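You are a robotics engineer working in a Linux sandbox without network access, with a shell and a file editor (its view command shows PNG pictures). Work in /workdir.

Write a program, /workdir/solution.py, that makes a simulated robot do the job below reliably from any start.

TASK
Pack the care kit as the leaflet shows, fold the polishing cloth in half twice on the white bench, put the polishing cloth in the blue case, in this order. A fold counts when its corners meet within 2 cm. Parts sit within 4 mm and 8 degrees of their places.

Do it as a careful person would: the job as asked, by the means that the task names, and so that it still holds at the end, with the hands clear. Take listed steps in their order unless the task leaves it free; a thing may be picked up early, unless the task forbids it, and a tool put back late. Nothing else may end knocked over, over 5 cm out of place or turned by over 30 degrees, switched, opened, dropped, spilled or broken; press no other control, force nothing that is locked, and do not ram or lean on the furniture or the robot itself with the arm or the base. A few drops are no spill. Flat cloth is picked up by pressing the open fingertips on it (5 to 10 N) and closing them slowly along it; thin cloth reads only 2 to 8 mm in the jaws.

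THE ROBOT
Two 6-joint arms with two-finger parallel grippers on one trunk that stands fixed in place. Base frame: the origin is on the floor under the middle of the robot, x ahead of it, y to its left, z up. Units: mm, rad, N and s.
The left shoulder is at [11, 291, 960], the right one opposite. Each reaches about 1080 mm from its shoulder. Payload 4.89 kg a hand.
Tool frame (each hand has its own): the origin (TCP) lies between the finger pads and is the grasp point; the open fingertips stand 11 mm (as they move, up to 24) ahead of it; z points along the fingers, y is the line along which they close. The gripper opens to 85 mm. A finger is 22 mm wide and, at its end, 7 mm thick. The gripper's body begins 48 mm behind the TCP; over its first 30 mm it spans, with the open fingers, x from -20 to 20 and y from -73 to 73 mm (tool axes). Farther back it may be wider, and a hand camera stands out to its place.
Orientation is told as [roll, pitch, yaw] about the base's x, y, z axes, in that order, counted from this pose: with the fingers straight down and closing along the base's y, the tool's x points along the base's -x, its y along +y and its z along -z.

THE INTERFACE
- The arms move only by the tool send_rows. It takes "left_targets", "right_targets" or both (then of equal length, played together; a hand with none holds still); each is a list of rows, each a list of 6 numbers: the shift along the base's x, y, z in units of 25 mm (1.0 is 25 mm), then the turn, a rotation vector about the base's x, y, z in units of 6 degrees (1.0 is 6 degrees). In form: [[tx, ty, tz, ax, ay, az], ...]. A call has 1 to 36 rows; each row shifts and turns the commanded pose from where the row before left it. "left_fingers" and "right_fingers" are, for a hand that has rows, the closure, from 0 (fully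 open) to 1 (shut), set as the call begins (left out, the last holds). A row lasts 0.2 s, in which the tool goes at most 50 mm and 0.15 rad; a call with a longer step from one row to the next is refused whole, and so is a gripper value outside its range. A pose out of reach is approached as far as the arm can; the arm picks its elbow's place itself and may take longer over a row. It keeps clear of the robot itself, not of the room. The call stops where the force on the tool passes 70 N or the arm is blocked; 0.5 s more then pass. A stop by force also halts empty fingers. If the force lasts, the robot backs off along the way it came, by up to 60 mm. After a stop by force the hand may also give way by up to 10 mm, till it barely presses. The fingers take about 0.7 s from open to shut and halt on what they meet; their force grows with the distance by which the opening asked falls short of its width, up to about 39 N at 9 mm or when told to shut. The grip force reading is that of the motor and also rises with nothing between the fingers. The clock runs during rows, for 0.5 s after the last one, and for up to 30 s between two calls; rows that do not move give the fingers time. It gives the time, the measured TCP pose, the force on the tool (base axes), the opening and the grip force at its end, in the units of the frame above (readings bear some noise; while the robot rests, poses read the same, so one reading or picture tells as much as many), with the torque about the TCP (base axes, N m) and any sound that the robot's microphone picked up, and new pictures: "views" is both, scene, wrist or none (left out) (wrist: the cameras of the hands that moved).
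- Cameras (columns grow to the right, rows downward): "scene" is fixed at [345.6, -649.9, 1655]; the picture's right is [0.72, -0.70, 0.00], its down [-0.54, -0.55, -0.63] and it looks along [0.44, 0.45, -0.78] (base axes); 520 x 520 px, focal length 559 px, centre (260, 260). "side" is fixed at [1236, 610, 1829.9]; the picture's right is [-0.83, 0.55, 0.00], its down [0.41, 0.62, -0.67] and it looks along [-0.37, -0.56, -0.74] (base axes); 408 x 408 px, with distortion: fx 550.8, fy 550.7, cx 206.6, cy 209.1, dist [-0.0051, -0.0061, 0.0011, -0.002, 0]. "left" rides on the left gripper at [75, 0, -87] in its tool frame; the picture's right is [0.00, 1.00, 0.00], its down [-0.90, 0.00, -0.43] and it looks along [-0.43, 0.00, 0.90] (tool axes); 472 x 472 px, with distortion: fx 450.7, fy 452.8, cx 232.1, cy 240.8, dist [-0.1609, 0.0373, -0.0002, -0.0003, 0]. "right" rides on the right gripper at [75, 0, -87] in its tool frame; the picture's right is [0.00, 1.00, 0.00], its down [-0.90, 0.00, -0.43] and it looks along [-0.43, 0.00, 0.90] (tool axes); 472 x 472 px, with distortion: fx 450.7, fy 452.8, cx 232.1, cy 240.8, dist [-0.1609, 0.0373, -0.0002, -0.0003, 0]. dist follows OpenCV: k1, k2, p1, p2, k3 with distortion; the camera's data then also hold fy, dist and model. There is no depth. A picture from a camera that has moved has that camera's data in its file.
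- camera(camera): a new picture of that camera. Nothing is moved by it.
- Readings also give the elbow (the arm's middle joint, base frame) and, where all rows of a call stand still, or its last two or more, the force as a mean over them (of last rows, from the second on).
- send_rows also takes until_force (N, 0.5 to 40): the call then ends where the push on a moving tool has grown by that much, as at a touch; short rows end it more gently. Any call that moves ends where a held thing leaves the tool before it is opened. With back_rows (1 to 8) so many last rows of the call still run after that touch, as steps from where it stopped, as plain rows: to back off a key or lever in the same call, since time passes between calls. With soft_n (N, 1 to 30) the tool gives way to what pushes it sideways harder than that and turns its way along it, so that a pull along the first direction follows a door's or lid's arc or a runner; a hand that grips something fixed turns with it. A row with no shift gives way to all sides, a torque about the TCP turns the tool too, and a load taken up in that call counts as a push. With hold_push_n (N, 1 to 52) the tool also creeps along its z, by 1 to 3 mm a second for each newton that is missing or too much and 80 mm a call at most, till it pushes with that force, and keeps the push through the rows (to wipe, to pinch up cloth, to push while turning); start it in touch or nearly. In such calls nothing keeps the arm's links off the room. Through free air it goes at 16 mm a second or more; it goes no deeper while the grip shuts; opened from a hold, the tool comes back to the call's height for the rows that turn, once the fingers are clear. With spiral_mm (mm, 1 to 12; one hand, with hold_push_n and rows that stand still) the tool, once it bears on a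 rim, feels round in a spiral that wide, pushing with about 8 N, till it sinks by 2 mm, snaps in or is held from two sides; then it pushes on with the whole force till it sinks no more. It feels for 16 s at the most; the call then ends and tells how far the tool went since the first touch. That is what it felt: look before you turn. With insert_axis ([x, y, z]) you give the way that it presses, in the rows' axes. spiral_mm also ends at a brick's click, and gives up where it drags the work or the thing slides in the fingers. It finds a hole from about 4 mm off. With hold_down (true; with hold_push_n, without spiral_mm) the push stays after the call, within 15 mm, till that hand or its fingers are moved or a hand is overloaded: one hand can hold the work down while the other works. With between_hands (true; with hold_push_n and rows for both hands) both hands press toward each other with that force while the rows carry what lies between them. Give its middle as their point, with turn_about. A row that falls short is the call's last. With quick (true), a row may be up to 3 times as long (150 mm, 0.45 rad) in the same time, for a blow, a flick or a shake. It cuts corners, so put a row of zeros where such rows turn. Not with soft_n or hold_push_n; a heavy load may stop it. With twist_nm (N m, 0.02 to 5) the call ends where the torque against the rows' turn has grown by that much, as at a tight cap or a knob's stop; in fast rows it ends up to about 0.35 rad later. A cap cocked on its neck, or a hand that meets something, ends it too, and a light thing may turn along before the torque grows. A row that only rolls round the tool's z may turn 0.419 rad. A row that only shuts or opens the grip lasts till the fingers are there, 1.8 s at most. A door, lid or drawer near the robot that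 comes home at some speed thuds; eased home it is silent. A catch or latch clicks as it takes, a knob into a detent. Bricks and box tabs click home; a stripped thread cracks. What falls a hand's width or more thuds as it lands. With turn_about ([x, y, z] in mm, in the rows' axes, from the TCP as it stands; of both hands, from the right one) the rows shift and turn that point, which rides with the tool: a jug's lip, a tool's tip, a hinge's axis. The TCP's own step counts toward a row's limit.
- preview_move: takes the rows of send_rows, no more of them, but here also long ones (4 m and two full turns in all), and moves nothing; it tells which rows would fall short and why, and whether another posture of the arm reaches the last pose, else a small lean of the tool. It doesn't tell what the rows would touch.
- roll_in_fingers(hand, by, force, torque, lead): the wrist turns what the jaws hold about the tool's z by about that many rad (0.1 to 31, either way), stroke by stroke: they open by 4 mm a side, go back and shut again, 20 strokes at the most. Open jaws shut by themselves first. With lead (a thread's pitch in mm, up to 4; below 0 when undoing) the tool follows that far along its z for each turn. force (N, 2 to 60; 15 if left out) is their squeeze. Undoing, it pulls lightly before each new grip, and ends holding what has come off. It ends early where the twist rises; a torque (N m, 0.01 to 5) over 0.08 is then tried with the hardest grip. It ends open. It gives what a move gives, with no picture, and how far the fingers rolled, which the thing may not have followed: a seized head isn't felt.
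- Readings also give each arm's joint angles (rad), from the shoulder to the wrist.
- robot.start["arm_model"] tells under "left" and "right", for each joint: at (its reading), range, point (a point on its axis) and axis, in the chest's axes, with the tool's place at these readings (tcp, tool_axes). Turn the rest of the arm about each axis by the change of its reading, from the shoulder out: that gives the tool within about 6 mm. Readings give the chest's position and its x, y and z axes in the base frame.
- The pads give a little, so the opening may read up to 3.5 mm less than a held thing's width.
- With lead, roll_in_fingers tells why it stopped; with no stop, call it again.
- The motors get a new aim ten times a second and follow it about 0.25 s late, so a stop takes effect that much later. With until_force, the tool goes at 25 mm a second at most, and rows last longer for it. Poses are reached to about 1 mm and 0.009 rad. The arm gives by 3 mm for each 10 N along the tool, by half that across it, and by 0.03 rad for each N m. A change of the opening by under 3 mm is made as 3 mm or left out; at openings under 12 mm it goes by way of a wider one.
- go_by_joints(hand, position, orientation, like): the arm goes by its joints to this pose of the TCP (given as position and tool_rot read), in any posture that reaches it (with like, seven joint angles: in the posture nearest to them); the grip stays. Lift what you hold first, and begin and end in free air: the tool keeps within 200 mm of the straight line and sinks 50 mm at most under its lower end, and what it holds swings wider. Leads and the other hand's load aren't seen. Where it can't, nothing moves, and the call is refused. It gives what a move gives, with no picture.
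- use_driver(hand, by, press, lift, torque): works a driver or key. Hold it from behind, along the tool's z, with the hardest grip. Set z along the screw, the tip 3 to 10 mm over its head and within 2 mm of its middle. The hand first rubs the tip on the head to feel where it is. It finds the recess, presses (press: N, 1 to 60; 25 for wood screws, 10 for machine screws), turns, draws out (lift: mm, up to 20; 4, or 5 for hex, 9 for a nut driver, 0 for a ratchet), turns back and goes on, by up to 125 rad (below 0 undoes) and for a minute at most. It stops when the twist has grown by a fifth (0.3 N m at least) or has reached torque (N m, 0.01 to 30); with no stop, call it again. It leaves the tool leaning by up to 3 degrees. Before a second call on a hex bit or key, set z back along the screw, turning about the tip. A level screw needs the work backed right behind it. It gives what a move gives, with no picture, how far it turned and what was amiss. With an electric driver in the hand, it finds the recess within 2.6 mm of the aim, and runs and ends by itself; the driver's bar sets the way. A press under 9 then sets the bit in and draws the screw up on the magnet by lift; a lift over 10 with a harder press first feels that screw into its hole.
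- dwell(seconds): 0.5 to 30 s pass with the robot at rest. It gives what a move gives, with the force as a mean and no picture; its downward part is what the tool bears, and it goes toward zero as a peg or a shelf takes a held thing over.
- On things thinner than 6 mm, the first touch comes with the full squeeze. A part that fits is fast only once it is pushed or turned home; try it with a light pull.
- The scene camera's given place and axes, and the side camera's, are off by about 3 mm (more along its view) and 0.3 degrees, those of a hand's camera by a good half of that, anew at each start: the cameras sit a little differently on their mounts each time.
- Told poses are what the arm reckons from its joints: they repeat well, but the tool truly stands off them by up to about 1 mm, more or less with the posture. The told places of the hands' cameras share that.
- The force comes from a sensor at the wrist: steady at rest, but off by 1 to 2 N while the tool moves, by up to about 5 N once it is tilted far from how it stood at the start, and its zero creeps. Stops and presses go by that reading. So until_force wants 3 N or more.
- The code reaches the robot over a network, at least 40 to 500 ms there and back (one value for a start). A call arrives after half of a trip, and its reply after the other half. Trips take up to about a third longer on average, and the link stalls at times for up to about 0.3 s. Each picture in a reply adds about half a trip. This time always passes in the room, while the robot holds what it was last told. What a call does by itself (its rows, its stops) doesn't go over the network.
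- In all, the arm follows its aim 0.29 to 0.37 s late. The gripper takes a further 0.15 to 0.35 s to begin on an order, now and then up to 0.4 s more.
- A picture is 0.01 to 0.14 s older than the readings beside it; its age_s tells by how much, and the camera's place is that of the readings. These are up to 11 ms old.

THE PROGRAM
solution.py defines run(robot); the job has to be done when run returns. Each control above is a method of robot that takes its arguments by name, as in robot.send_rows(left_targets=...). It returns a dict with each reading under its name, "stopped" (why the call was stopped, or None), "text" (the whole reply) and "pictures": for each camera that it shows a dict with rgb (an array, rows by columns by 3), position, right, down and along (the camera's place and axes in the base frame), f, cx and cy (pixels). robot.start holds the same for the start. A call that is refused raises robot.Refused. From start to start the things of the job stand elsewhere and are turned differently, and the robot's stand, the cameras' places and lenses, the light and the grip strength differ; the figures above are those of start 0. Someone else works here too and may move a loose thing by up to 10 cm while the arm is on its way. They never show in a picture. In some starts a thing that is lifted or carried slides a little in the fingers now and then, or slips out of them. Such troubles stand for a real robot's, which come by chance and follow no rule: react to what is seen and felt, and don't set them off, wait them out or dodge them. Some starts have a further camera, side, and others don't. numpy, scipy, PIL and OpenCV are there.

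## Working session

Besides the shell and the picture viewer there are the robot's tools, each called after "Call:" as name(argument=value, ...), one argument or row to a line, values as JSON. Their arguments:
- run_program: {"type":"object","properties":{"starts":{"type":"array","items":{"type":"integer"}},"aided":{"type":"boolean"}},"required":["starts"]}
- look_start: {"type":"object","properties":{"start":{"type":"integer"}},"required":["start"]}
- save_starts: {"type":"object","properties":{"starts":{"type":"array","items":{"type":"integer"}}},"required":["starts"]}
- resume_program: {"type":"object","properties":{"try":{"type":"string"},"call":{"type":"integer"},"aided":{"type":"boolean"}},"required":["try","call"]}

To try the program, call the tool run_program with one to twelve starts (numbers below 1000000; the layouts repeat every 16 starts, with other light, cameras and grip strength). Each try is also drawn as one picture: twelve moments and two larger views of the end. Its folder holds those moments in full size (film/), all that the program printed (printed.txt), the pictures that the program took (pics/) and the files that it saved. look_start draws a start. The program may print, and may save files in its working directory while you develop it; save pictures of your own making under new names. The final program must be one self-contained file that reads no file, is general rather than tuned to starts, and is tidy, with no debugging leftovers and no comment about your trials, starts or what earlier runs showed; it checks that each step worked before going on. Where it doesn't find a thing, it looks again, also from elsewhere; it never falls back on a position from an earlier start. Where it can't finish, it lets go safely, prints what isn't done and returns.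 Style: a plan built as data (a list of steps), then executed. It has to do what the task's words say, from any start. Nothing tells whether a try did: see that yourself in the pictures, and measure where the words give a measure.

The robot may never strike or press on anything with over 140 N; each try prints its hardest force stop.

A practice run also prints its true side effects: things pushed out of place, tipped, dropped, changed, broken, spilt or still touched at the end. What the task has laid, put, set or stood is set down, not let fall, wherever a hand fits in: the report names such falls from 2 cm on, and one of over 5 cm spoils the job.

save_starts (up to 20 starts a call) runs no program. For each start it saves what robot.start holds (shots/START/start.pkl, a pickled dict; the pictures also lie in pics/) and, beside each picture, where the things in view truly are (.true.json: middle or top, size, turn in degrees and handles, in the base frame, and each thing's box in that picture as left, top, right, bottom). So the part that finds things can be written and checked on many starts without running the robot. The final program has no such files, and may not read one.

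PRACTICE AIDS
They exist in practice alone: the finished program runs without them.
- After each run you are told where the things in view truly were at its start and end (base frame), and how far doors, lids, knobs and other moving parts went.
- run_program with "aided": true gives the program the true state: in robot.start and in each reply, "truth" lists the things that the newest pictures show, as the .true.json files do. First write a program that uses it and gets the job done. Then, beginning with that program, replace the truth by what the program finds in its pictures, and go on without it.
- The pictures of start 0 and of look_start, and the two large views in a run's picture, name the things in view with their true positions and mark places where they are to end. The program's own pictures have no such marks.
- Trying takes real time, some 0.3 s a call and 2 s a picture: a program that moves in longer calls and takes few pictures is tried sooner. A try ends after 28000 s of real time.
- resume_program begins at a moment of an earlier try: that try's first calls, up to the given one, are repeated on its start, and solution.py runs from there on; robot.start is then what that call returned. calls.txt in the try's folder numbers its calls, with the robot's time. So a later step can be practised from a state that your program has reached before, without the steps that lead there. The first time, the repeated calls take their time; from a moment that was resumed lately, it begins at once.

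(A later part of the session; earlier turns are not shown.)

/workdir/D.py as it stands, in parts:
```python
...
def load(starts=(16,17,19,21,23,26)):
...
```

View /workdir/runs/023_start16/sheet.png

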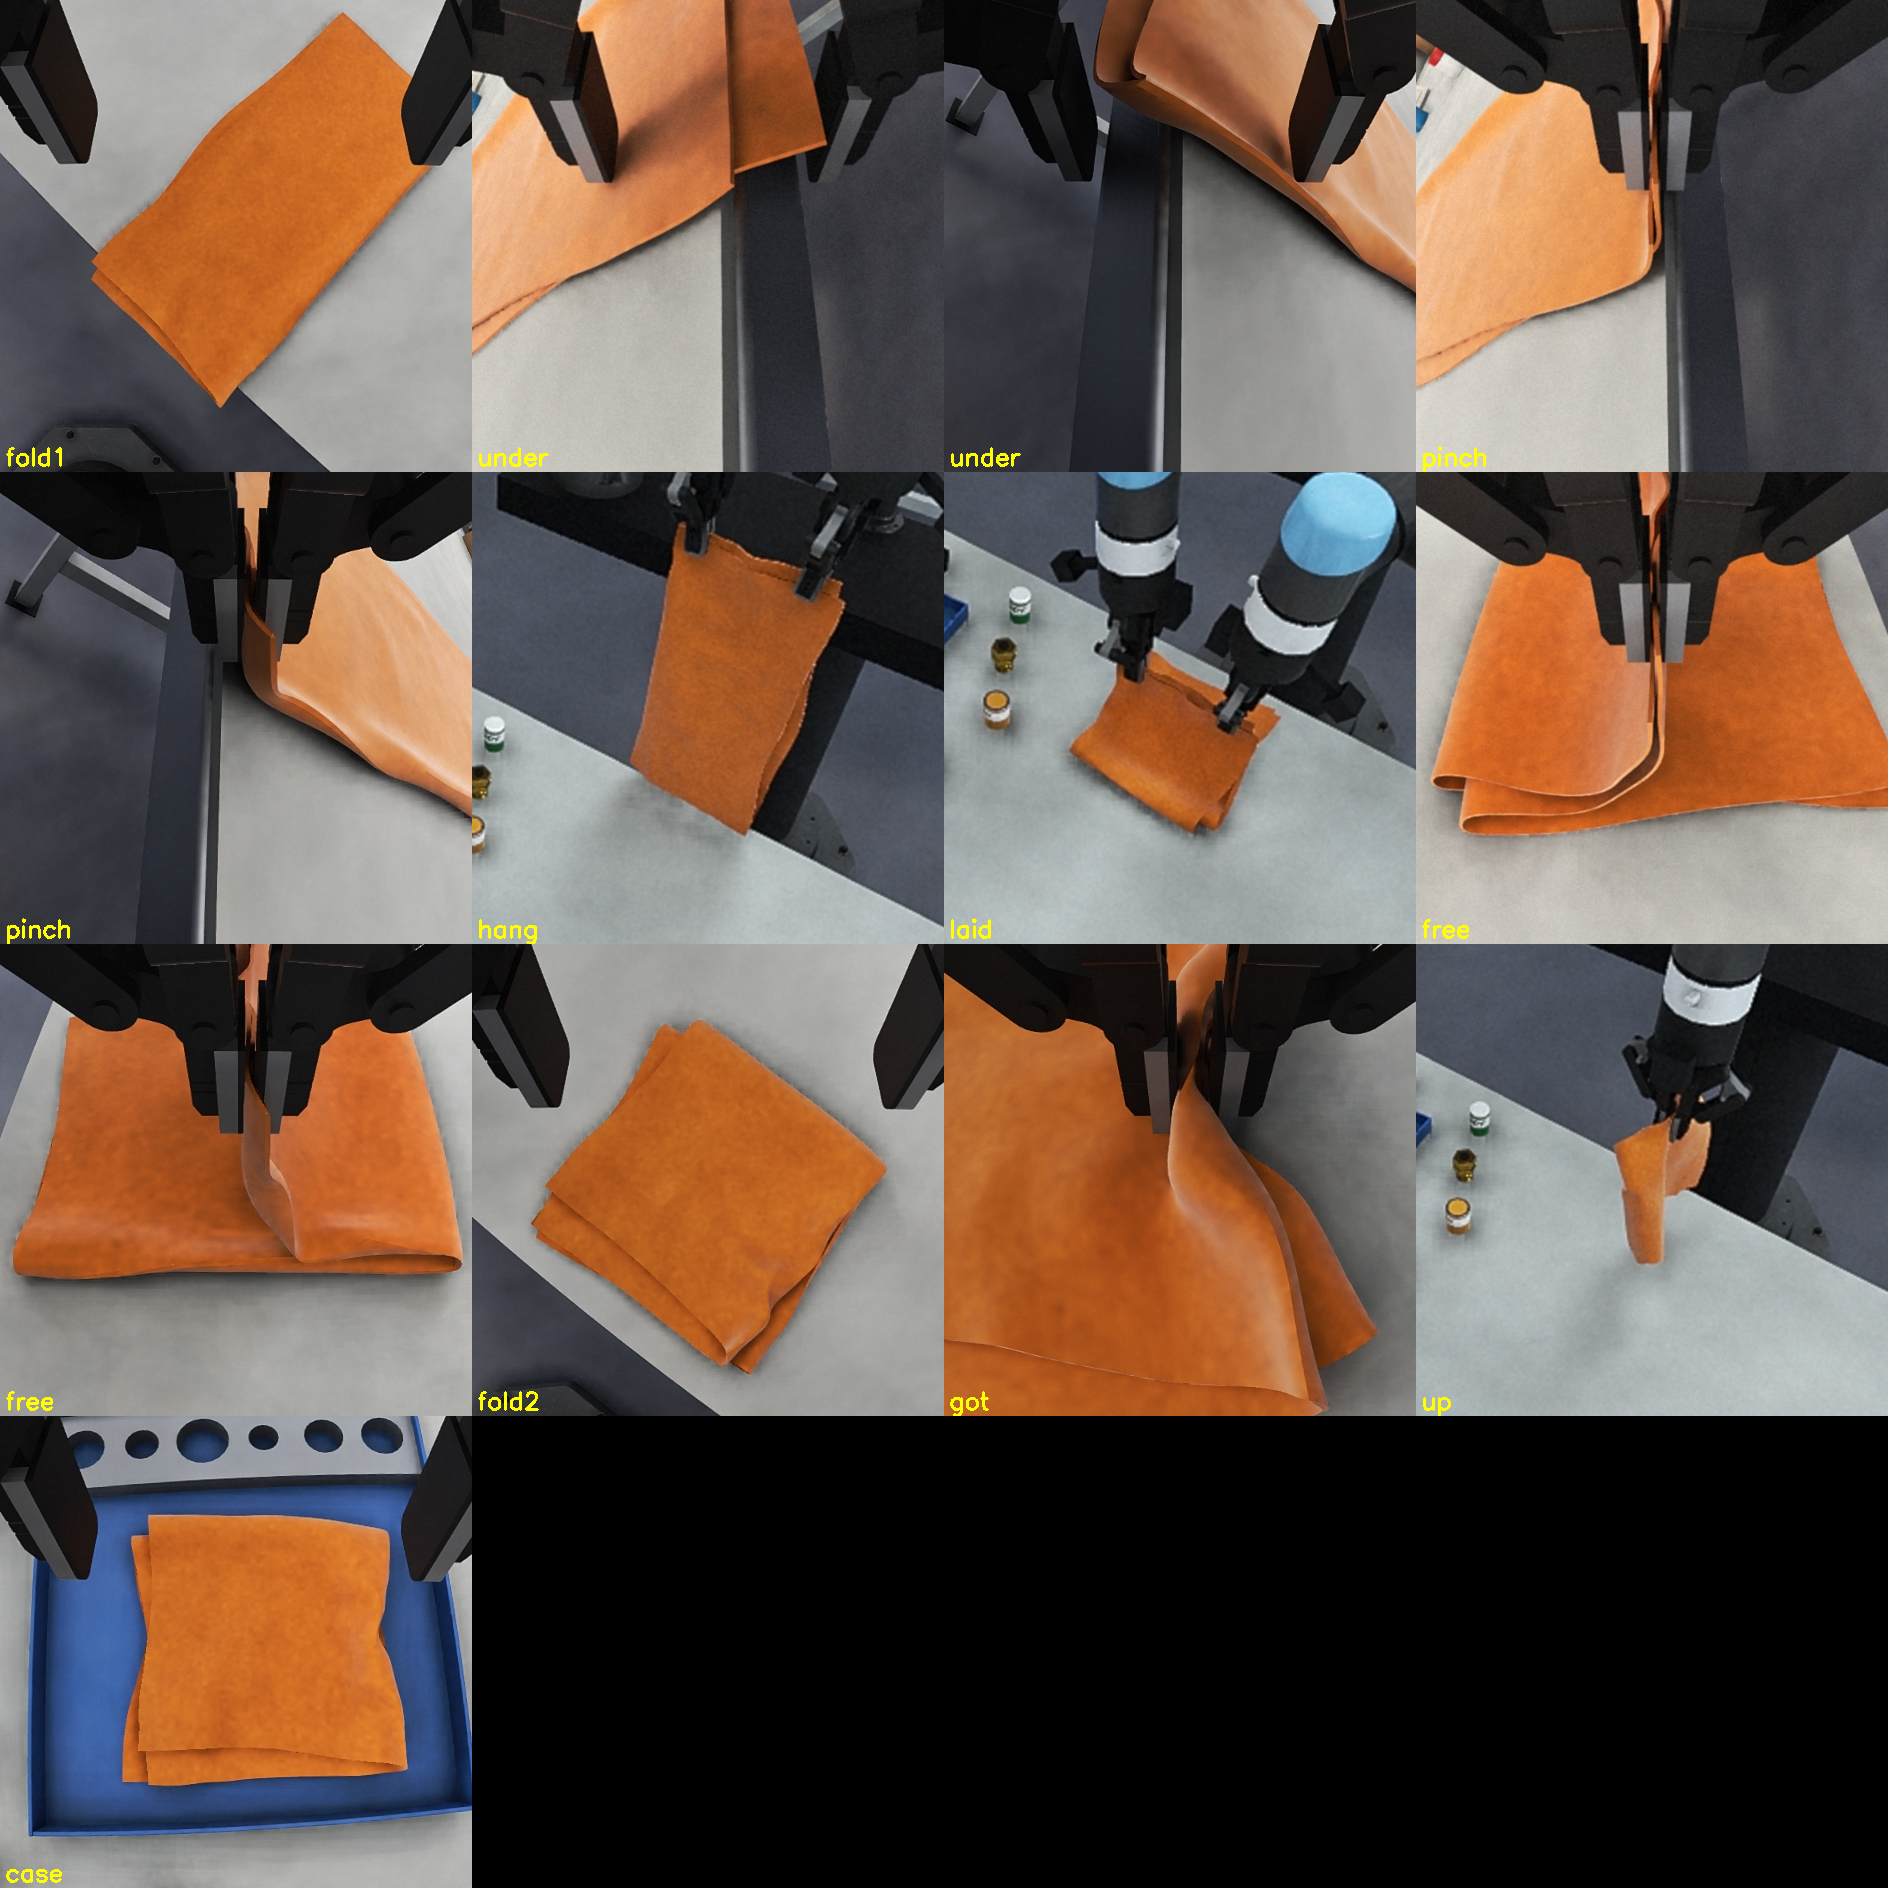

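View /workdir/runs/023_start22/sheet.png

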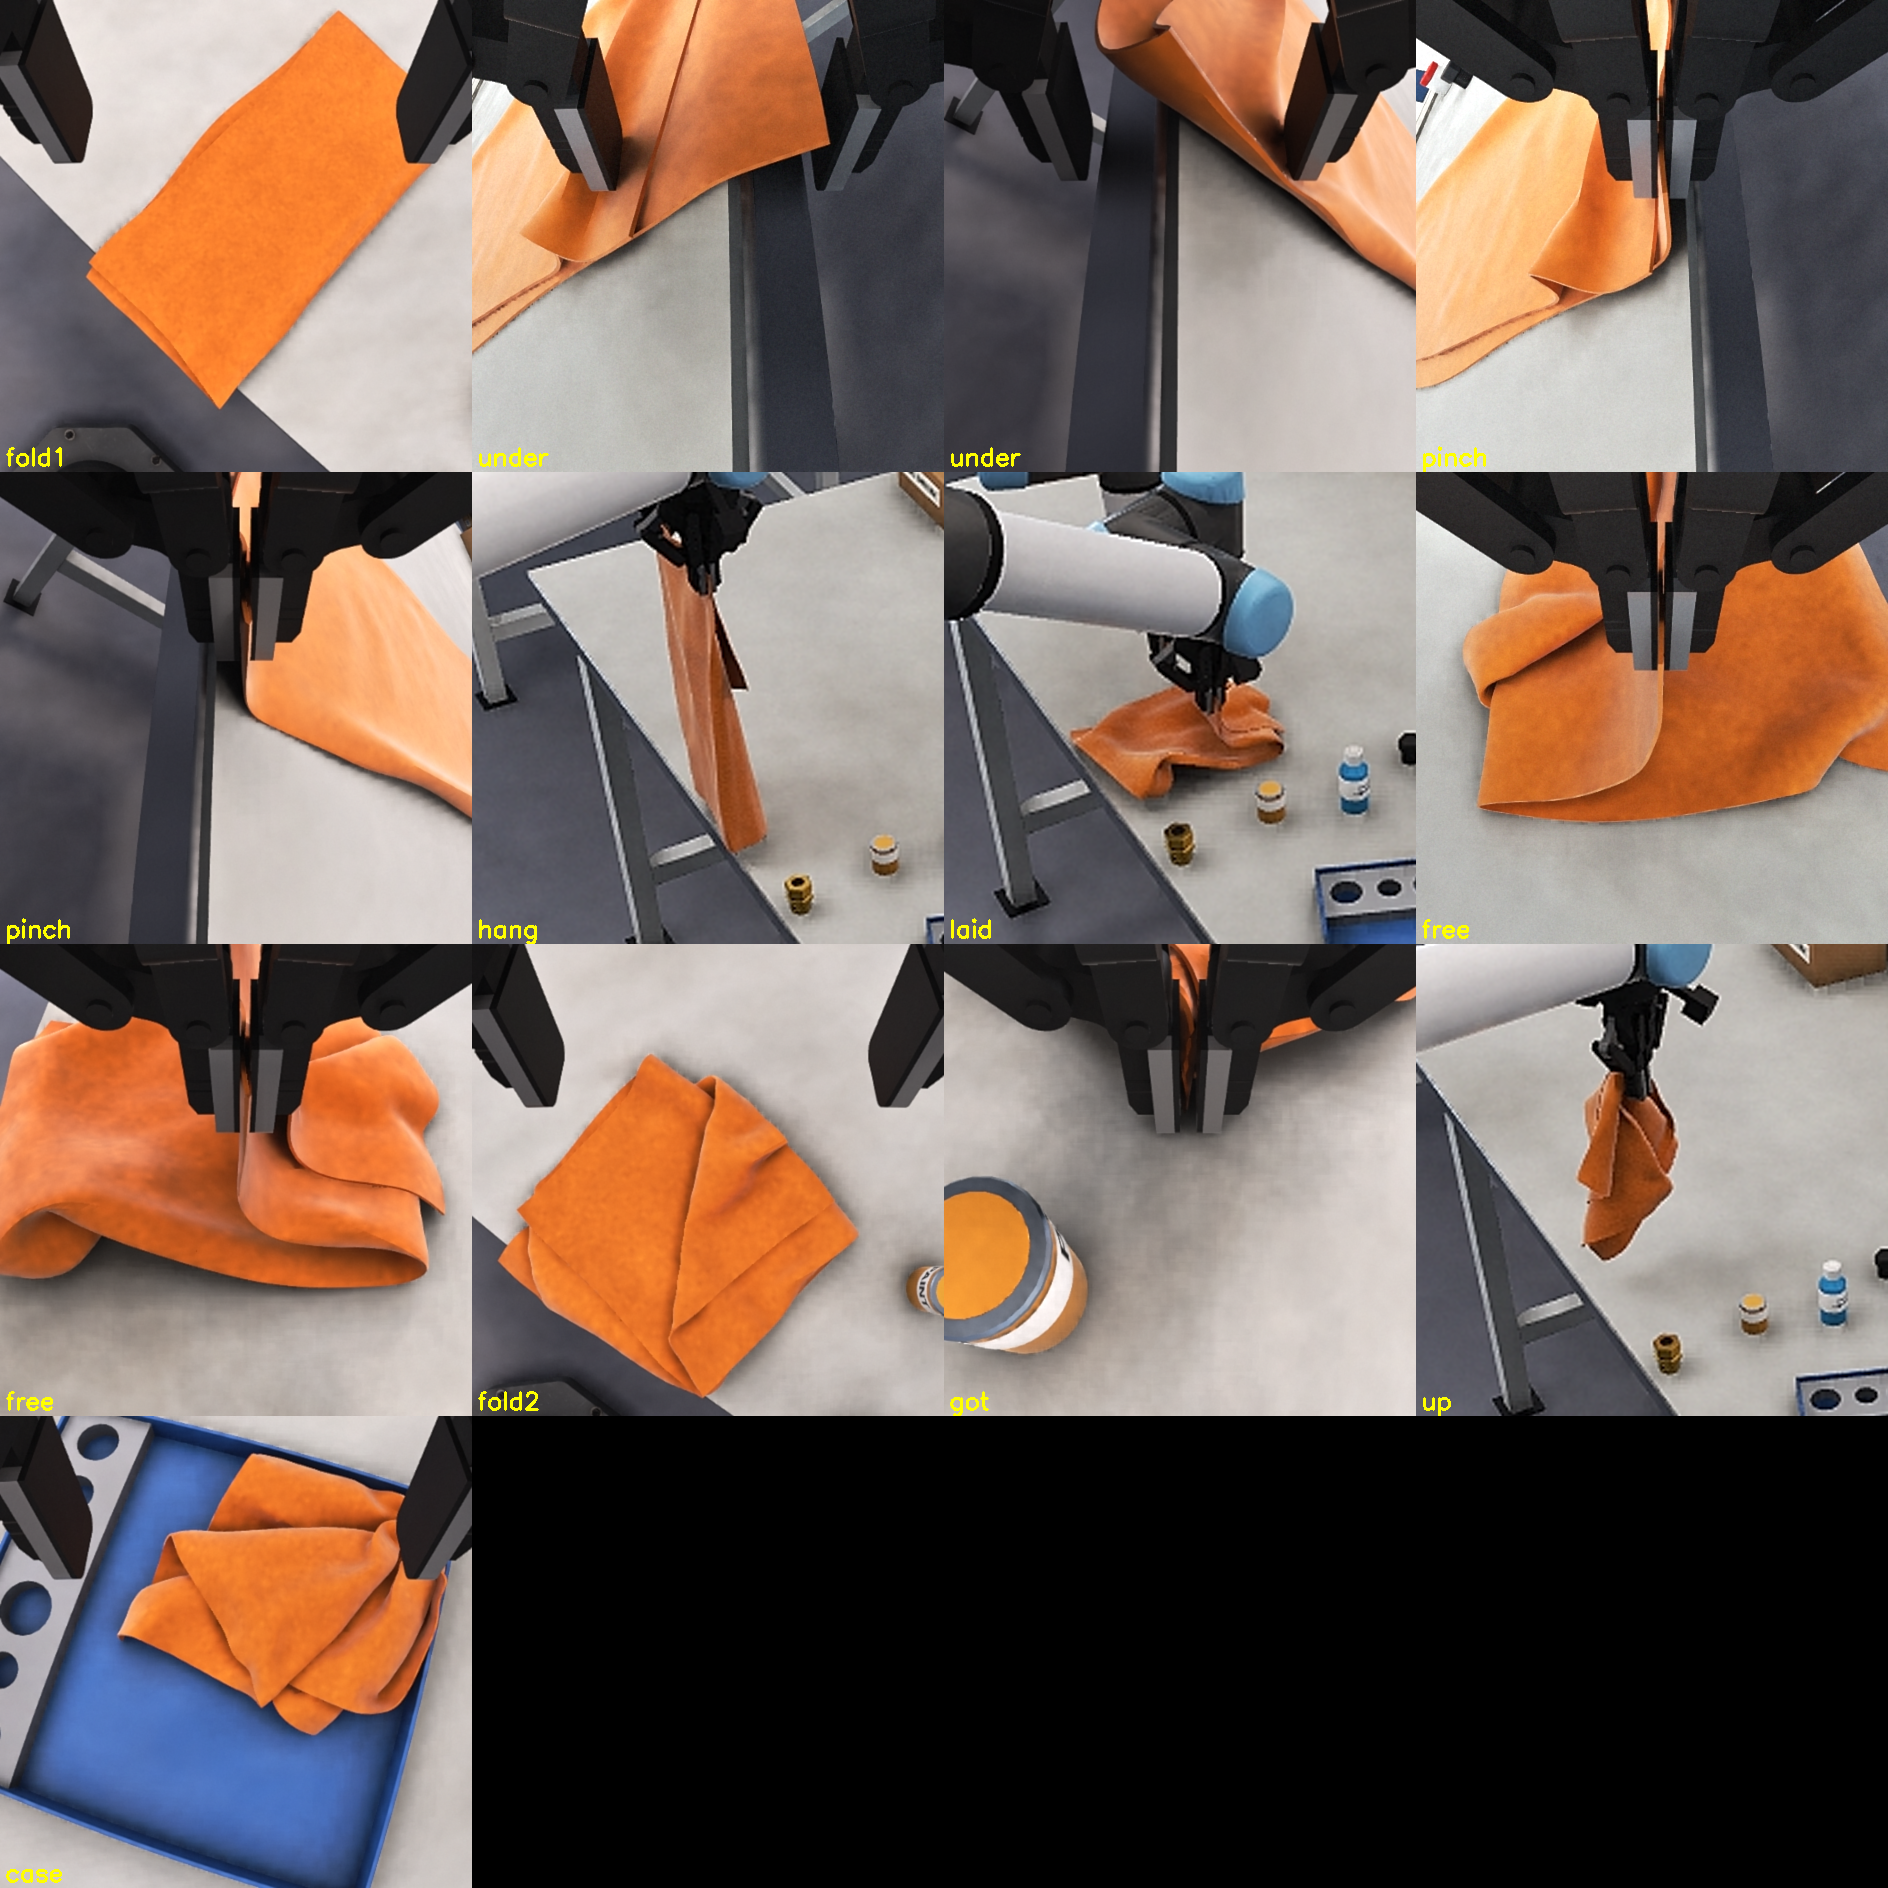

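```bash
cd /workdir && cat e18.py && cat runs/023_start16/log.txt runs/023_start22/log.txt
```

```text
def run(robot):
    try: trial(robot)
    except Trouble as e: dbg('TROUBLE', e)
def hem_pinch(cell, h, N, R):
    """N: the point of the bench's edge; the lower fingertip comes up just outside it."""
    rig = cell.rig
    up = R[:, 1] * np.sign(R[2, 1])
    def pose(out, z, w): return at(N - [out, 0], BENCH + z) + up * w / 2 - R[:, 2] * tip_ahead(w), R
    ok = rig.move(h, *pose(45, 90, 56), opening=56) and rig.move(h, *pose(40, -32, 56), 25) and rig.move(h, *pose(4, -32, 56), 10)
    if not ok: dbg('hem', rig.reply['stopped'], rig.pose(h)[0], rig.reply[h + '_joint angles']); raise Trouble('reach')
    look(cell, h, 'under')
    rig.move(h, *pose(3, 2, 56), 8)
    for w in (40, 24, 10): rig.move(h, *pose(3, 2, w), opening=w)
    rig.stay([h], 1, {h: 0}); dbg('faces', rig.opening(h), rig.force(h)); look(cell, h, 'pinch')
    p, _ = rig.aim[h]; t = p + 24 * R[:, 2]
    return t[:2], t[2] - BENCH
def trial(robot):
    resumed(robot); cell = Cell(robot); rig = cell.rig
    rig.glide({h: (PARKED[h], tool()) for h in HANDS})
    r = robot.camera(camera='scene'); T0 = truth(r); C = corners(r)[:, :2]; edge = T0['white bench']['top'][0] - 352
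    cc = T0['care case']; case = Case(np.array(cc['centre'][:2]), np.radians(cc['yaw']))
    inset, slack, roll, way = {815: (4, 6, 0, 'O'), 700: (6, 10, 0, 'C'), 771: (4, 6, 0.5, 'C'), 740: (8, 3, 0, 'O'), 656: (6, 6, 0.5, 'O'), 787: (2, 10, 0, 'C'), 750: (2, 40, 0.2, 'O')}[int(cc['centre'][0])]; dbg('variant', inset, slack, roll, way)
    pitch = 0.8
    l, r = (C[0] + C[3]) / 2, (C[1] + C[2]) / 2
    c, phi, W = (l + r) / 2, bearing(l - r), dist(l, r) / 2 - 14; y = min(c[1] + 20, 150); q = np.pi / 2
    gather(cell, {h: (c + S[h] * W * heading(phi), tool(phi + (np.pi if h == 'left' else 0))) for h in HANDS}, 38)
    W1 = W - 1
    play(rig, bar, [(*c, phi, W, 2), (*c, phi, W1, 20), (*c, phi, W1, 186), (edge - 25, y, q, W1, 186), (edge - 25, y, q, W1, 60), (edge + 10, y, q, W1, 28), (edge + 100, y, q, W1, 20), (edge + 135, y, q, W1, 6)])
    rig.stay(HANDS, 4, {h: 22 for h in HANDS}); rig.glide({h: (rig.aim[h][0] + 35 * UP, None) for h in HANDS}, 8); rig.glide({h: (at(rig.aim[h][0], 900), None) for h in HANDS})
    rig.move('left', PARKED['left'], tool()); v = top(cell, 'right', np.array([edge + 60, y]), 'fold1'); C = corners(rig.reply)[:, :2]
    ym = C[:, 1].mean(); pts = cloth_patch([v], np.array([edge + 60, y]), 220, 1.0); band = pts[np.abs(pts[:, 1] - ym) < 15]
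    O = np.array([band[:, 0].max() - 1, y])
    dbg('near', band[:, 0].min() - edge, 'far', O, O[0] - edge, 'ym', ym)
    d = 1
    rig.move('right', *tips(O, 160, tool()))
    N, zn = hem_pinch(cell, 'left', np.array([edge, ym]), flat(pitch, q, d))
    G = O - [inset, 0]
    gather(cell, {'right': (G, tool())}, 38); C3(rig, 'shut2')
    def pair(dx, dy, z, zn, s, slack):
        return {'left': tips(N + [dx + slack, dy], zn, flat(pitch, s, d)), 'right': tips(G + [dx, dy], z, tool())}
    play(rig, pair, [(0, 0, 2, zn, q, 0), (0, 0, 20, 24, q, slack / 2), (0, 0, 186, 190, q, slack)]); C3(rig, 'lift'); zoom(cell, at((G + N) / 2, 830), 'lift')
    h0 = -d * 130; k = slack; s = lambda t: q + (roll - q) * t
    play(rig, pair, [(0, 0, 186, 190, q, k), (38, h0, 186, 190, q, k), (38, h0 + d * 10, 166, 170, q, k), (38, h0 + d * 60, 136, 140, s(.25), k), (38, h0 + d * 135, 70, 75, s(.6), k), (38, h0 + d * 195, 25, 30, s(.9), k), (38, h0 + d * 225, 8, 13, s(1), k)], 12)
    C3(rig, 'laid2'); zoom(cell, at((G + N) / 2, 750), 'laid2'); look(cell, 'left', 'laid2')
    rig.stay(['left'], 4, {'left': 13}); rig.shift('left', -45 * rig.aim['left'][1][:, 2], 8); C3(rig, 'out')
    rig.stay(['right'], 4, {'right': 22}); rig.shift('right', UP * 35, 8); rig.shift('left', UP * 150); rig.move('left', PARKED['left'], tool())
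    v = top(cell, 'right', (G + N) / 2 + [38, 0], 'fold2', 300); C = corners(rig.reply)[:, :2]
    K = outline_corners(cloth_patch([v], (G + N) / 2 + [38, 0], 200, 1.0)); k = np.argmin([dist(p, C.mean(0)) for p in K]); k = k if way == 'C' else (k + 2) % 4
    h = 'right'; rad = rig.reach[h].outward(K[k])
    a = bearing(K[(k + 2) % 4] - K[k]); p = K[k] + 14 * heading(a); flip = 0 if abs(wrap(a - rad)) < 2 else np.pi; a = wrap(a + flip); dbg('K', K, k, a)
    gather(cell, {h: (p, tool(a))}, 60); look(cell, h, 'got')
    one = lambda x, y, a, z: {h: tips((x, y), z, tool(a))}
    e = heading(a + flip)
    play(rig, one, [(*p, a, 2), (*(p + 10 * e), a, 40), (*(p + 80 * e), a, 255)]); C3(rig, 'up'); zoom(cell, at(p + 80 * e, 880), 'up')
    m = case.place(0, -31)
    b = max((case.yaw + j for j in (np.pi / 4, 3 * np.pi / 4)), key=lambda b: min(rig.reach[h].slack(*tips(m + t * heading(b), z, tool(0))) for t, z in ((150, 255), (-115, 10))))
    e2 = heading(b); b = wrap(b + flip); dbg('b', b)
    play(rig, one, [(*(p + 80 * e), a, 255), (*(p + 80 * e), a, 320), (*(m + 140 * e2), b, 320)], 30)
    play(rig, one, [(*(m + 140 * e2), b, 320), (*(m + 140 * e2), b, 240), (*(m + 95 * e2), b, 205), (*(m + 0 * e2), b, 130), (*(m - 85 * e2), b, 40), (*(m - 108 * e2), b, 14)], 12); C3(rig, 'in')
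    rig.stay([h], 4, {h: 24}); rig.shift(h, UP * 40, 8); top(cell, h, m, 'case', 300)
variant 0 side
  shut None [4.50 1.70 765.8 6.70] [5.20 2.40 765.8 6.10]
fold1 [[885, 198, 742], [541, 200, 744], [528, 192, 732], [870, 195, 741]] d01 344 d23 342 d03 15 d12 19 all 357 open 0.53 top 752 t47
near {right:[533.0 32.0] left:[531.0 187.0]} 555.0
faces [3.20 [-10.9 1.00 0.10]] [3.20 [0.00 -1.00 0.30]]
hang [[565, 102, 747], [563, 110, 1091], [559, 102, 1106], [556, 102, 762]] d01 344 d23 344 d03 17 d12 17 all 359 open 0.04 top 1108 t80
laid [[572, 106, 741], [676, 111, 822], [674, 102, 836], [568, 97, 744]] d01 132 d23 140 d03 10 d12 17 all 140 open 0.29 top 838 t86
left free [580.7 103.0] 1.33
right free [580.1 -59.4] 1.22
place [603.4 25.4] -0.00 {left:20.0 right:18.0}
placed [[572, 106, 741], [604, 115, 762], [600, 106, 773], [568, 97, 743]] d01 39 d23 45 d03 10 d12 15 all 45 open 0.27 top 774 t93
fold2 [[572, 106, 741], [598, 111, 749], [573, 103, 745], [568, 97, 743]] d01 28 d23 8 d03 10 d12 27 all 34 open 0.27 top 769 t109
side [664.9 -65.8] 1.58
side shut 9.20 [664.1 -21.6 767.1]
got [[572, 106, 741], [599, 112, 749], [573, 103, 745], [568, 96, 743]] d01 29 d23 9 d03 11 d12 28 all 35 open 0.24 top 774 t127
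up [[590, 51, 784], [617, 53, 799], [591, 63, 803], [583, 59, 807]] d01 31 d23 10 d03 25 d12 28 all 35 open 0.07 top 967 t131
in [[693, -330, 745], [714, -344, 757], [693, -349, 755], [696, -352, 749]] d01 28 d23 7 d03 23 d12 22 all 28 open 0.24 top 783 t142
case [[693, -331, 745], [713, -342, 756], [693, -349, 752], [696, -352, 747]] d01 25 d23 7 d03 21 d12 22 all 25 open 0.25 top 776 t153
variant 0 flip
  shut None [2.30 27.0 765.8 7.20] [3.90 3.50 765.8 6.80]
fold1 [[884, 199, 742], [540, 199, 744], [528, 195, 735], [871, 195, 741]] d01 344 d23 343 d03 14 d12 16 all 356 open 0.53 top 751 t47
near {right:[531.0 31.0] left:[530.0 191.0]} 555.0
faces [1.60 [-1.10 -1.10 -0.60]] [2.30 [-0.30 1.80 0.80]]
hang [[580, 59, 741], [575, -78, 977], [561, 103, 1104], [556, 101, 760]] d01 273 d23 344 d03 52 d12 222 all 366 open 0.07 top 1108 t76
laid [[580, 58, 741], [760, -41, 747], [676, 103, 835], [558, 93, 742]] d01 206 d23 151 d03 41 d12 189 all 242 open 0.31 top 839 t83
left free [577.2 90.5] 1.29
right free [573.2 -63.5] 1.20
place [599.1 9.94] -0.03 {left:21.0 right:20.0}
placed [[579, 55, 741], [708, -58, 759], [600, 93, 768], [558, 94, 743]] d01 172 d23 49 d03 44 d12 186 all 214 open 0.26 top 776 t89
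fold2 [[579, 54, 741], [693, -65, 759], [574, 95, 755], [537, 93, 735]] d01 166 d23 42 d03 58 d12 199 all 223 open 0.26 top 777 t105
K [[714.1 91.1] [541.1 91.1] [549.1 -67.9] [689.1 -93.9]] 3 2.25
  shut None [4.40 6.60 764.2 7.70]
up [[572, -3, 782], [626, -13, 1009], [587, 41, 824], [559, 24, 788]] d01 234 d23 49 d03 31 d12 197 all 234 open 0.09 top 1020 t134
b -1.19
in [[738, -406, 745], [774, -598, 772], [761, -457, 745], [741, -428, 745]] d01 197 d23 35 d03 22 d12 144 all 197 open 0.22 top 790 t150
case [[738, -406, 745], [780, -620, 779], [761, -457, 745], [741, -428, 745]] d01 221 d23 35 d03 22 d12 168 all 221 open 0.24 top 787 t159
```

```bash
cd /workdir && cat > t9.py <<'E'
import json,glob,numpy as np
for d in sorted(glob.glob('shots/*'), key=lambda s:int(s.split('/')[-1])):
    for f in glob.glob(d+'/**/*scene*.true.json', recursive=True):
        T=json.load(open(f))
        T=T if isinstance(T,list) else T.get('things',T)
        for t in T:
            if t['name']=='polishing cloth':
                C=np.array(t['own_corners'])
                L=[np.linalg.norm(C[i]-C[(i+1)%4]) for i in range(4)]
                D=[np.linalg.norm(C[0]-C[2]),np.linalg.norm(C[1]-C[3])]
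                print(d,np.round(L,1),np.round(D,1),'shear %.1f'%((D[0]-D[1])/2**.5),C[:,:2].astype(int).tolist(), C[:,2])
        last=T
print([t for t in last if t['name']=='polishing cloth'])
E
python3 t9.py; grep -h "fold1" runs/0{19,20,21,22,23}_*/log.txt
```

```text
shots/0 [343.7 341.1 342.6 342. ] [489.  479.2] shear 6.9 [[606, 265], [640, -77], [980, -50], [947, 291]] [741. 741. 741. 741.]
shots/1 [343.7 341.4 343.7 341.4] [488.6 480.3] shear 5.9 [[504, 276], [526, -67], [867, -51], [845, 292]] [741. 741. 741. 741.]
shots/2 [343.5 341.6 343.5 341.6] [489.  479.9] shear 6.5 [[532, 362], [471, 24], [806, -43], [867, 295]] [741. 741. 741. 741.]
shots/3 [343.  341.1 344.  342.1] [489.4 479.4] shear 7.0 [[446, 458], [446, 115], [787, 107], [788, 451]] [741. 741. 741. 741.]
shots/4 [343.5 341.6 343.5 341.6] [489.2 479.6] shear 6.8 [[569, 254], [618, -86], [957, -44], [908, 296]] [741. 741. 741. 741.]
shots/5 [343.5 341.1 343.3 342.1] [489.5 479.2] shear 7.3 [[524, 407], [585, 69], [922, 122], [862, 460]] [741. 741. 741. 741.]
shots/6 [343.6 341.3 343.6 342.3] [489.2 480.1] shear 6.4 [[591, 247], [612, -96], [953, -82], [933, 261]] [741. 741. 741. 741.]
shots/7 [342.5 341.9 343.5 342. ] [488.9 479.8] shear 6.4 [[459, 209], [491, -132], [832, -107], [800, 235]] [741. 741. 741. 741.]
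shots/8 [343.2 341.1 343.2 341.1] [488.4 479.4] shear 6.4 [[628, 385], [581, 45], [918, -8], [965, 332]] [741. 741. 741. 741.]
shots/9 [341.2 335.4 344.  342.2] [489.5 473.9] shear 11.0 [[658, 285], [660, -56], [995, -70], [1000, 274]] [741. 751. 741. 741.]
shots/10 [343.7 341.4 343.7 341.4] [488.6 480.3] shear 5.9 [[604, 226], [626, -117], [967, -101], [945, 242]] [741. 741. 741. 741.]
shots/11 [343.7 341.4 342.7 341.3] [488.6 479.5] shear 6.4 [[604, 226], [626, -117], [967, -101], [945, 241]] [741. 741. 741. 741.]
shots/12 [343.  341.5 343.  341.5] [488.9 479.1] shear 6.9 [[571, 279], [597, -63], [938, -44], [912, 298]] [741. 741. 741. 741.]
shots/13 [343.8 341.4 342.8 341.4] [489.4 478.9] shear 7.4 [[646, 279], [670, -64], [1011, -47], [987, 295]] [741. 741. 741. 741.]
shots/14 [342.6 341.2 342.6 341.2] [488.4 478.6] shear 6.9 [[564, 331], [584, -11], [925, 2], [905, 344]] [741. 741. 741. 741.]
shots/15 [342.7 342.1 343.7 342.1] [489.1 480. ] shear 6.4 [[460, 236], [494, -105], [835, -78], [801, 264]] [741. 741. 741. 741.]
[{'name': 'polishing cloth', 'centre': [652.0, 76.0, 741.0], 'corners': [[835.0, -78.0, 741.0], [801.0, 264.0, 741.0], [460.0, 236.0, 741.0], [494.0, -105.0, 741.0]], 'top_z': 743.0, 'own_corners': [[460.0, 236.0, 741.0], [494.0, -105.0, 741.0], [835.0, -78.0, 741.0], [801.0, 264.0, 741.0]], 'lies_open': 1.0, 'box': [111, 188, 313, 289]}]
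fold1 [[932, 187, 741], [771, -105, 747], [773, -125, 742], [932, 170, 741]] d01 333 d23 335 d03 17 d12 21 all 350 open 0.32 top 770 t42
fold1 [[789, 246, 741], [618, -53, 741], [614, -59, 742], [786, 238, 744]] d01 344 d23 343 d03 9 d12 7 all 352 open 0.53 top 753 t58
fold1 [[926, 181, 741], [769, -117, 743], [768, -129, 741], [921, 167, 743]] d01 337 d23 333 d03 15 d12 12 all 348 open 0.29 top 789 t47
fold1 [[936, 193, 743], [784, -99, 742], [786, -115, 741], [938, 173, 741]] d01 329 d23 326 d03 20 d12 16 all 343 open 0.25 top 791 t41
fold1 [[790, 188, 741], [619, -110, 741], [615, -118, 742], [787, 180, 744]] d01 344 d23 344 d03 9 d12 9 all 353 open 0.53 top 753 t50
fold1 [[897, 158, 741], [738, -128, 741], [758, -144, 741], [908, 145, 741]] d01 327 d23 326 d03 17 d12 26 all 332 open 0.29 top 791 t49
fold1 [[533, 307, 739], [530, -37, 736], [534, -47, 735], [534, 293, 735]] d01 344 d23 340 d03 15 d12 11 all 354 open 0.51 top 753 t48
fold1 [[434, 357, 740], [430, 14, 736], [434, 4, 736], [435, 346, 735]] d01 343 d23 342 d03 12 d12 11 all 353 open 0.51 top 753 t52
fold1 [[534, 281, 740], [531, -63, 739], [535, -72, 737], [536, 270, 736]] d01 344 d23 342 d03 12 d12 10 all 353 open 0.51 top 752 t46
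fold1 [[434, 249, 740], [433, -95, 740], [434, -103, 737], [436, 238, 736]] d01 344 d23 341 d03 12 d12 9 all 352 open 0.51 top 752 t45
fold1 [[522, 357, 742], [520, 13, 743], [523, 3, 741], [523, 346, 741]] d01 344 d23 343 d03 11 d12 11 all 354 open 0.53 top 753 t47
fold1 [[622, 280, 742], [621, -64, 743], [624, -73, 741], [625, 271, 741]] d01 344 d23 344 d03 10 d12 10 all 353 open 0.52 top 753 t42
fold1 [[523, 249, 742], [523, -95, 744], [523, -104, 741], [526, 239, 741]] d01 344 d23 343 d03 10 d12 9 all 353 open 0.53 top 753 t41
fold1 [[533, 307, 739], [529, -37, 735], [534, -47, 735], [534, 295, 735]] d01 344 d23 342 d03 13 d12 11 all 354 open 0.51 top 753 t45
fold1 [[433, 326, 740], [431, -17, 738], [434, -26, 737], [435, 315, 735]] d01 343 d23 341 d03 12 d12 10 all 352 open 0.51 top 752 t51
fold1 [[533, 280, 740], [530, -63, 738], [535, -72, 737], [535, 269, 736]] d01 343 d23 341 d03 12 d12 10 all 352 open 0.51 top 753 t45
fold1 [[432, 249, 739], [430, -94, 737], [434, -103, 736], [436, 238, 736]] d01 343 d23 341 d03 12 d12 10 all 352 open 0.51 top 753 t41
fold1 [[885, 198, 742], [541, 200, 744], [528, 192, 732], [870, 195, 741]] d01 344 d23 342 d03 15 d12 19 all 357 open 0.53 top 752 t47
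fold1 [[783, 168, 742], [439, 169, 743], [429, 164, 729], [768, 166, 741]] d01 344 d23 339 d03 15 d12 18 all 354 open 0.53 top 751 t52
fold1 [[884, 199, 742], [540, 199, 744], [528, 195, 735], [871, 195, 741]] d01 344 d23 343 d03 14 d12 16 all 356 open 0.53 top 751 t47
fold1 [[783, 167, 742], [439, 168, 743], [428, 161, 731], [770, 164, 741]] d01 344 d23 342 d03 13 d12 18 all 355 open 0.53 top 751 t47
```

```bash
cd /workdir && grep -n "preview" -B3 -A8 e17.py | head -60; grep -h -i "preview\|short\|reach" runs/02[01]_start16/log.txt | head -20; cat src/d_pack.py | sed -n 1,110p
```

```text
2-    rows = []; was = rig.aim[h]
3-    for p, R in poses:
4-        rows.append([float(v) for v in (*((p - was[0]) / 25), *(np.degrees(turn_between(was[1], R)) / 6))]); was = (p, R)
5:    r = rig.robot.preview_move(**{h + '_targets': rows}); return r['text'] if 'text' in r else r
6-def rpy(R): return [float(v) for v in Rotation.from_matrix(R @ TOOL_DOWN.T).as_euler('xyz')]
7-def run(robot):
8-    try: trial(robot)
9-    except Trouble as e: dbg('TROUBLE', e)
10-def trial(robot):
11-    resumed(robot); cell = Cell(robot); rig = cell.rig
12-    rig.glide({h: (PARKED[h], tool()) for h in HANDS})
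13-    r = robot.camera(camera='scene'); T0 = truth(r); C = corners(r)[:, :2]; edge = T0['white bench']['top'][0] - 352
405 280 0.80 left hand would fall short: row 2, 3, 4, 5 (row 2: the arm would meet the robot's body; short by 85.0 mm and 0.209 rad; another posture of the arm reaches the last pose)
405 280 0.50 left hand would fall short: row 2, 3, 4, 5 (row 2: the arm would meet the robot's body; short by 96.0 mm and 0.506 rad; another posture of the arm reaches the last pose)
405 280 0.20 left hand would fall short: row 2, 3, 4, 5 (row 2: the arm would meet the robot's body; short by 106.0 mm and 0.803 rad; no clear posture reaches the last pose from here; it does with the tool turned by [0.0, 0.262, 0.0] rad about the base axes)
405 80 0.80 every row is in reach
405 80 0.50 left hand would fall short: row 3, 4, 5 (row 3: the arm would meet the robot's body; short by 67.0 mm and 0.0 rad; no clear posture reaches the last pose from here; it does with the tool turned by [0.0, 0.262, 0.0] rad about the base axes)
405 80 0.20 left hand would fall short: row 2, 3, 4, 5 (row 2: the arm would meet the robot's body; short by 20.0 mm and 0.157 rad; no clear posture reaches the last pose from here)
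455 170 0.80 every row is in reach
455 170 0.50 left hand would fall short: row 3, 4, 5 (row 3: the arm would meet the robot's body; short by 80.0 mm and 0.0 rad; no clear posture reaches the last pose from here; it does with the tool turned by [-0.122, 0.0, -0.227] rad about the base axes)
455 170 0.20 left hand would fall short: row 2, 3, 4, 5 (row 2: the arm would meet the robot's body; short by 23.0 mm and 0.157 rad; no clear posture reaches the last pose from here; it does with the tool turned by [-0.035, 0.192, -0.175] rad about the base axes)
605 110 0.80 every row is in reach
605 110 0.50 every row is in reach
605 110 0.20 every row is in reach
405 280 left hand would fall short: row 1, 2, 3, 4, 5, 6, 7, 8 (row 1: the arm would meet the robot's body; short by 56.0 mm and 0.0 rad; no clear posture reaches the last pose from here)
405 80 left hand would fall short: row 1, 2, 3, 4, 5, 6, 7, 8 (row 1: the arm would meet the robot's body; short by 21.0 mm and 0.0 rad; no clear posture reaches the last pose from here; it does with the tool turned by [0.0, 0.262, -0.017] rad about the base axes)
455 170 left hand would fall short: row 2, 3, 7, 8 (row 2: the arm would meet the robot's body; short by 50.0 mm and 0.0 rad; no clear posture reaches the last pose from here; it does with the tool turned by [0.0, 0.262, -0.017] rad about the base axes)
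605 110 every row is in reach


# ---------------------------------------------------------------- what the robot knows

PACKER = "right"
TRAVEL = BENCH + 135
PARKED = {"left": np.array([400.0, 450.0, 1050.0]), "right": np.array([400.0, -480.0, 1050.0])}
LOOKOUTS = [(380, -430, 0.12), (360, -130, 0.12), (640, -110, 0.05), (660, -400, 0.0)]
FURTHER_LOOKOUTS = [(330, -280, -0.1), (520, -640, 0.0), (560, -260, 0.2), (480, 80, 0.05)]


class Cell:
    """The robot and what it has seen of the bench so far."""

    def __init__(self, robot):
        self.rig = Rig(robot)
        self.white = {}
        self.mount = {hand: np.zeros(6) for hand in HANDS}
        self.case = None
        self.parts = {}
        self.packed = []

    def look(self, camera):
        if camera in HANDS:
            self.rig.stay([camera], views="wrist")
            picture = self.rig.reply["pictures"][camera]
        else:
            picture = self.rig.robot.camera(camera=camera)["pictures"][camera]
        white = self.white.setdefault(camera, bench_colour(picture))
        view = View(picture, white, self.mount.get(camera, np.zeros(6)))
        if camera in HANDS:
            view.hide_fingers(*self.rig.pose(camera), self.rig.opening(camera))
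        return view

    def travel(self, hand, p, axes, opening=None):
        """Goes to a pose over the top of everything on the bench."""
        rig = self.rig
        if rig.aim[hand][0][2] < TRAVEL - 1:
            rig.move(hand, at(rig.aim[hand][0], TRAVEL))
        arrived = rig.move(hand, at(p, max(p[2], TRAVEL)), axes, opening=opening)
        return arrived and (p[2] >= TRAVEL or rig.move(hand, p, axes))

    def look_at(self, hand, target, distance, yaw=0.0, lean=0.0, opening=None):
        """A picture of a point; yaw counts from the outward direction, and the hand leans to reach."""
        reach = self.rig.reach[hand]
        for more in np.arange(0, 0.9, 0.1):
            p, axes = aimed(target, distance + 100 * more, reach.outward(target) + yaw, lean + more)
            if min(reach.slack(p, axes), reach.slack(at(p, max(p[2], TRAVEL)), axes)) > 0:
                break
            yaw *= 0.8
        self.travel(hand, p, axes, opening)
        return self.look(hand)

    def ground(self, xy):
        """The height of what lies under points: the bench, or the case's floor, insert or rim."""
        local = self.case.local(xy)
        outside = (np.abs(local) - CASE_HALF).max(-1)
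        return np.select([outside > 0, outside > -5, local[..., 1] > INSERT_FROM], [BENCH, CASE_RIM, INSERT_TOP], CASE_FLOOR)

    def seat(self, part):
        return Sighting(at(self.case.hole(part), CASE_FLOOR), turn(self.case.yaw * UP))

    def others(self, part):
        return [(other, self.seat(other) if other in self.packed else self.parts[other])
                for other in KIT if other is not part and (other in self.packed or other in self.parts)]

    def empty_holes(self):
        return [part for part in KIT if part not in self.packed]


def hide_part(view, part, sighting):
    for z0, r0, z1, r1, _, _ in part.bands:
        view.hide(sighting.foot + np.vstack([ring(r0 + 1, z0), ring(r1 + 1, z1)]) @ sighting.axes.T, 1)


def best_sighting(cell, views, part):
    """The place of a loose part on which the pictures agree best; None if they don't show it."""
    best = Sighting(None, None, 0.5)
    for view in views:
        for found in upright_sightings(view, part):
            if cell.ground(found.foot) > BENCH and part.colours == ["black"] and found.score < 0.75:
                continue
            elsewhere = [fit_part(other, part, found, 8.0, 4.0).score for other in views
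                         if other is not view and other.shows(found.foot + UP * part.height / 2)]
            found.score = 0.6 * found.score + 0.4 * max(elsewhere, default=0.5)
            best = max(best, found, key=lambda sighting: sighting.score)
    return best if best.foot is not None else None


def survey(cell, wanted):
    """Looks over the bench for the case and the loose parts, from more places if one is missing."""
    views = []
    for lookouts in (LOOKOUTS, FURTHER_LOOKOUTS):
        for x, y, lean in lookouts:
            cell.travel(PACKER, np.array([x, y, BENCH + 360.0]), tool(0, lean), MAX_OPENING)
            views.append(cell.look(PACKER))
        case = find_case(views)
        if case is None:
            continue
        if cell.case is None or dist(case.xy, cell.case.xy) > 12 or abs(wrap(case.yaw - cell.case.yaw)) > 0.08:
            cell.case = case
        found = {part: best_sighting(cell, views, part) for part in cell.empty_holes()}
        cell.parts = {part: sighting for part, sighting in found.items() if sighting}
        if all(part in cell.parts for part in wanted):
            break
    if cell.case is None:
        raise Trouble("the blue case was not found")


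def calibrate(cell):
```

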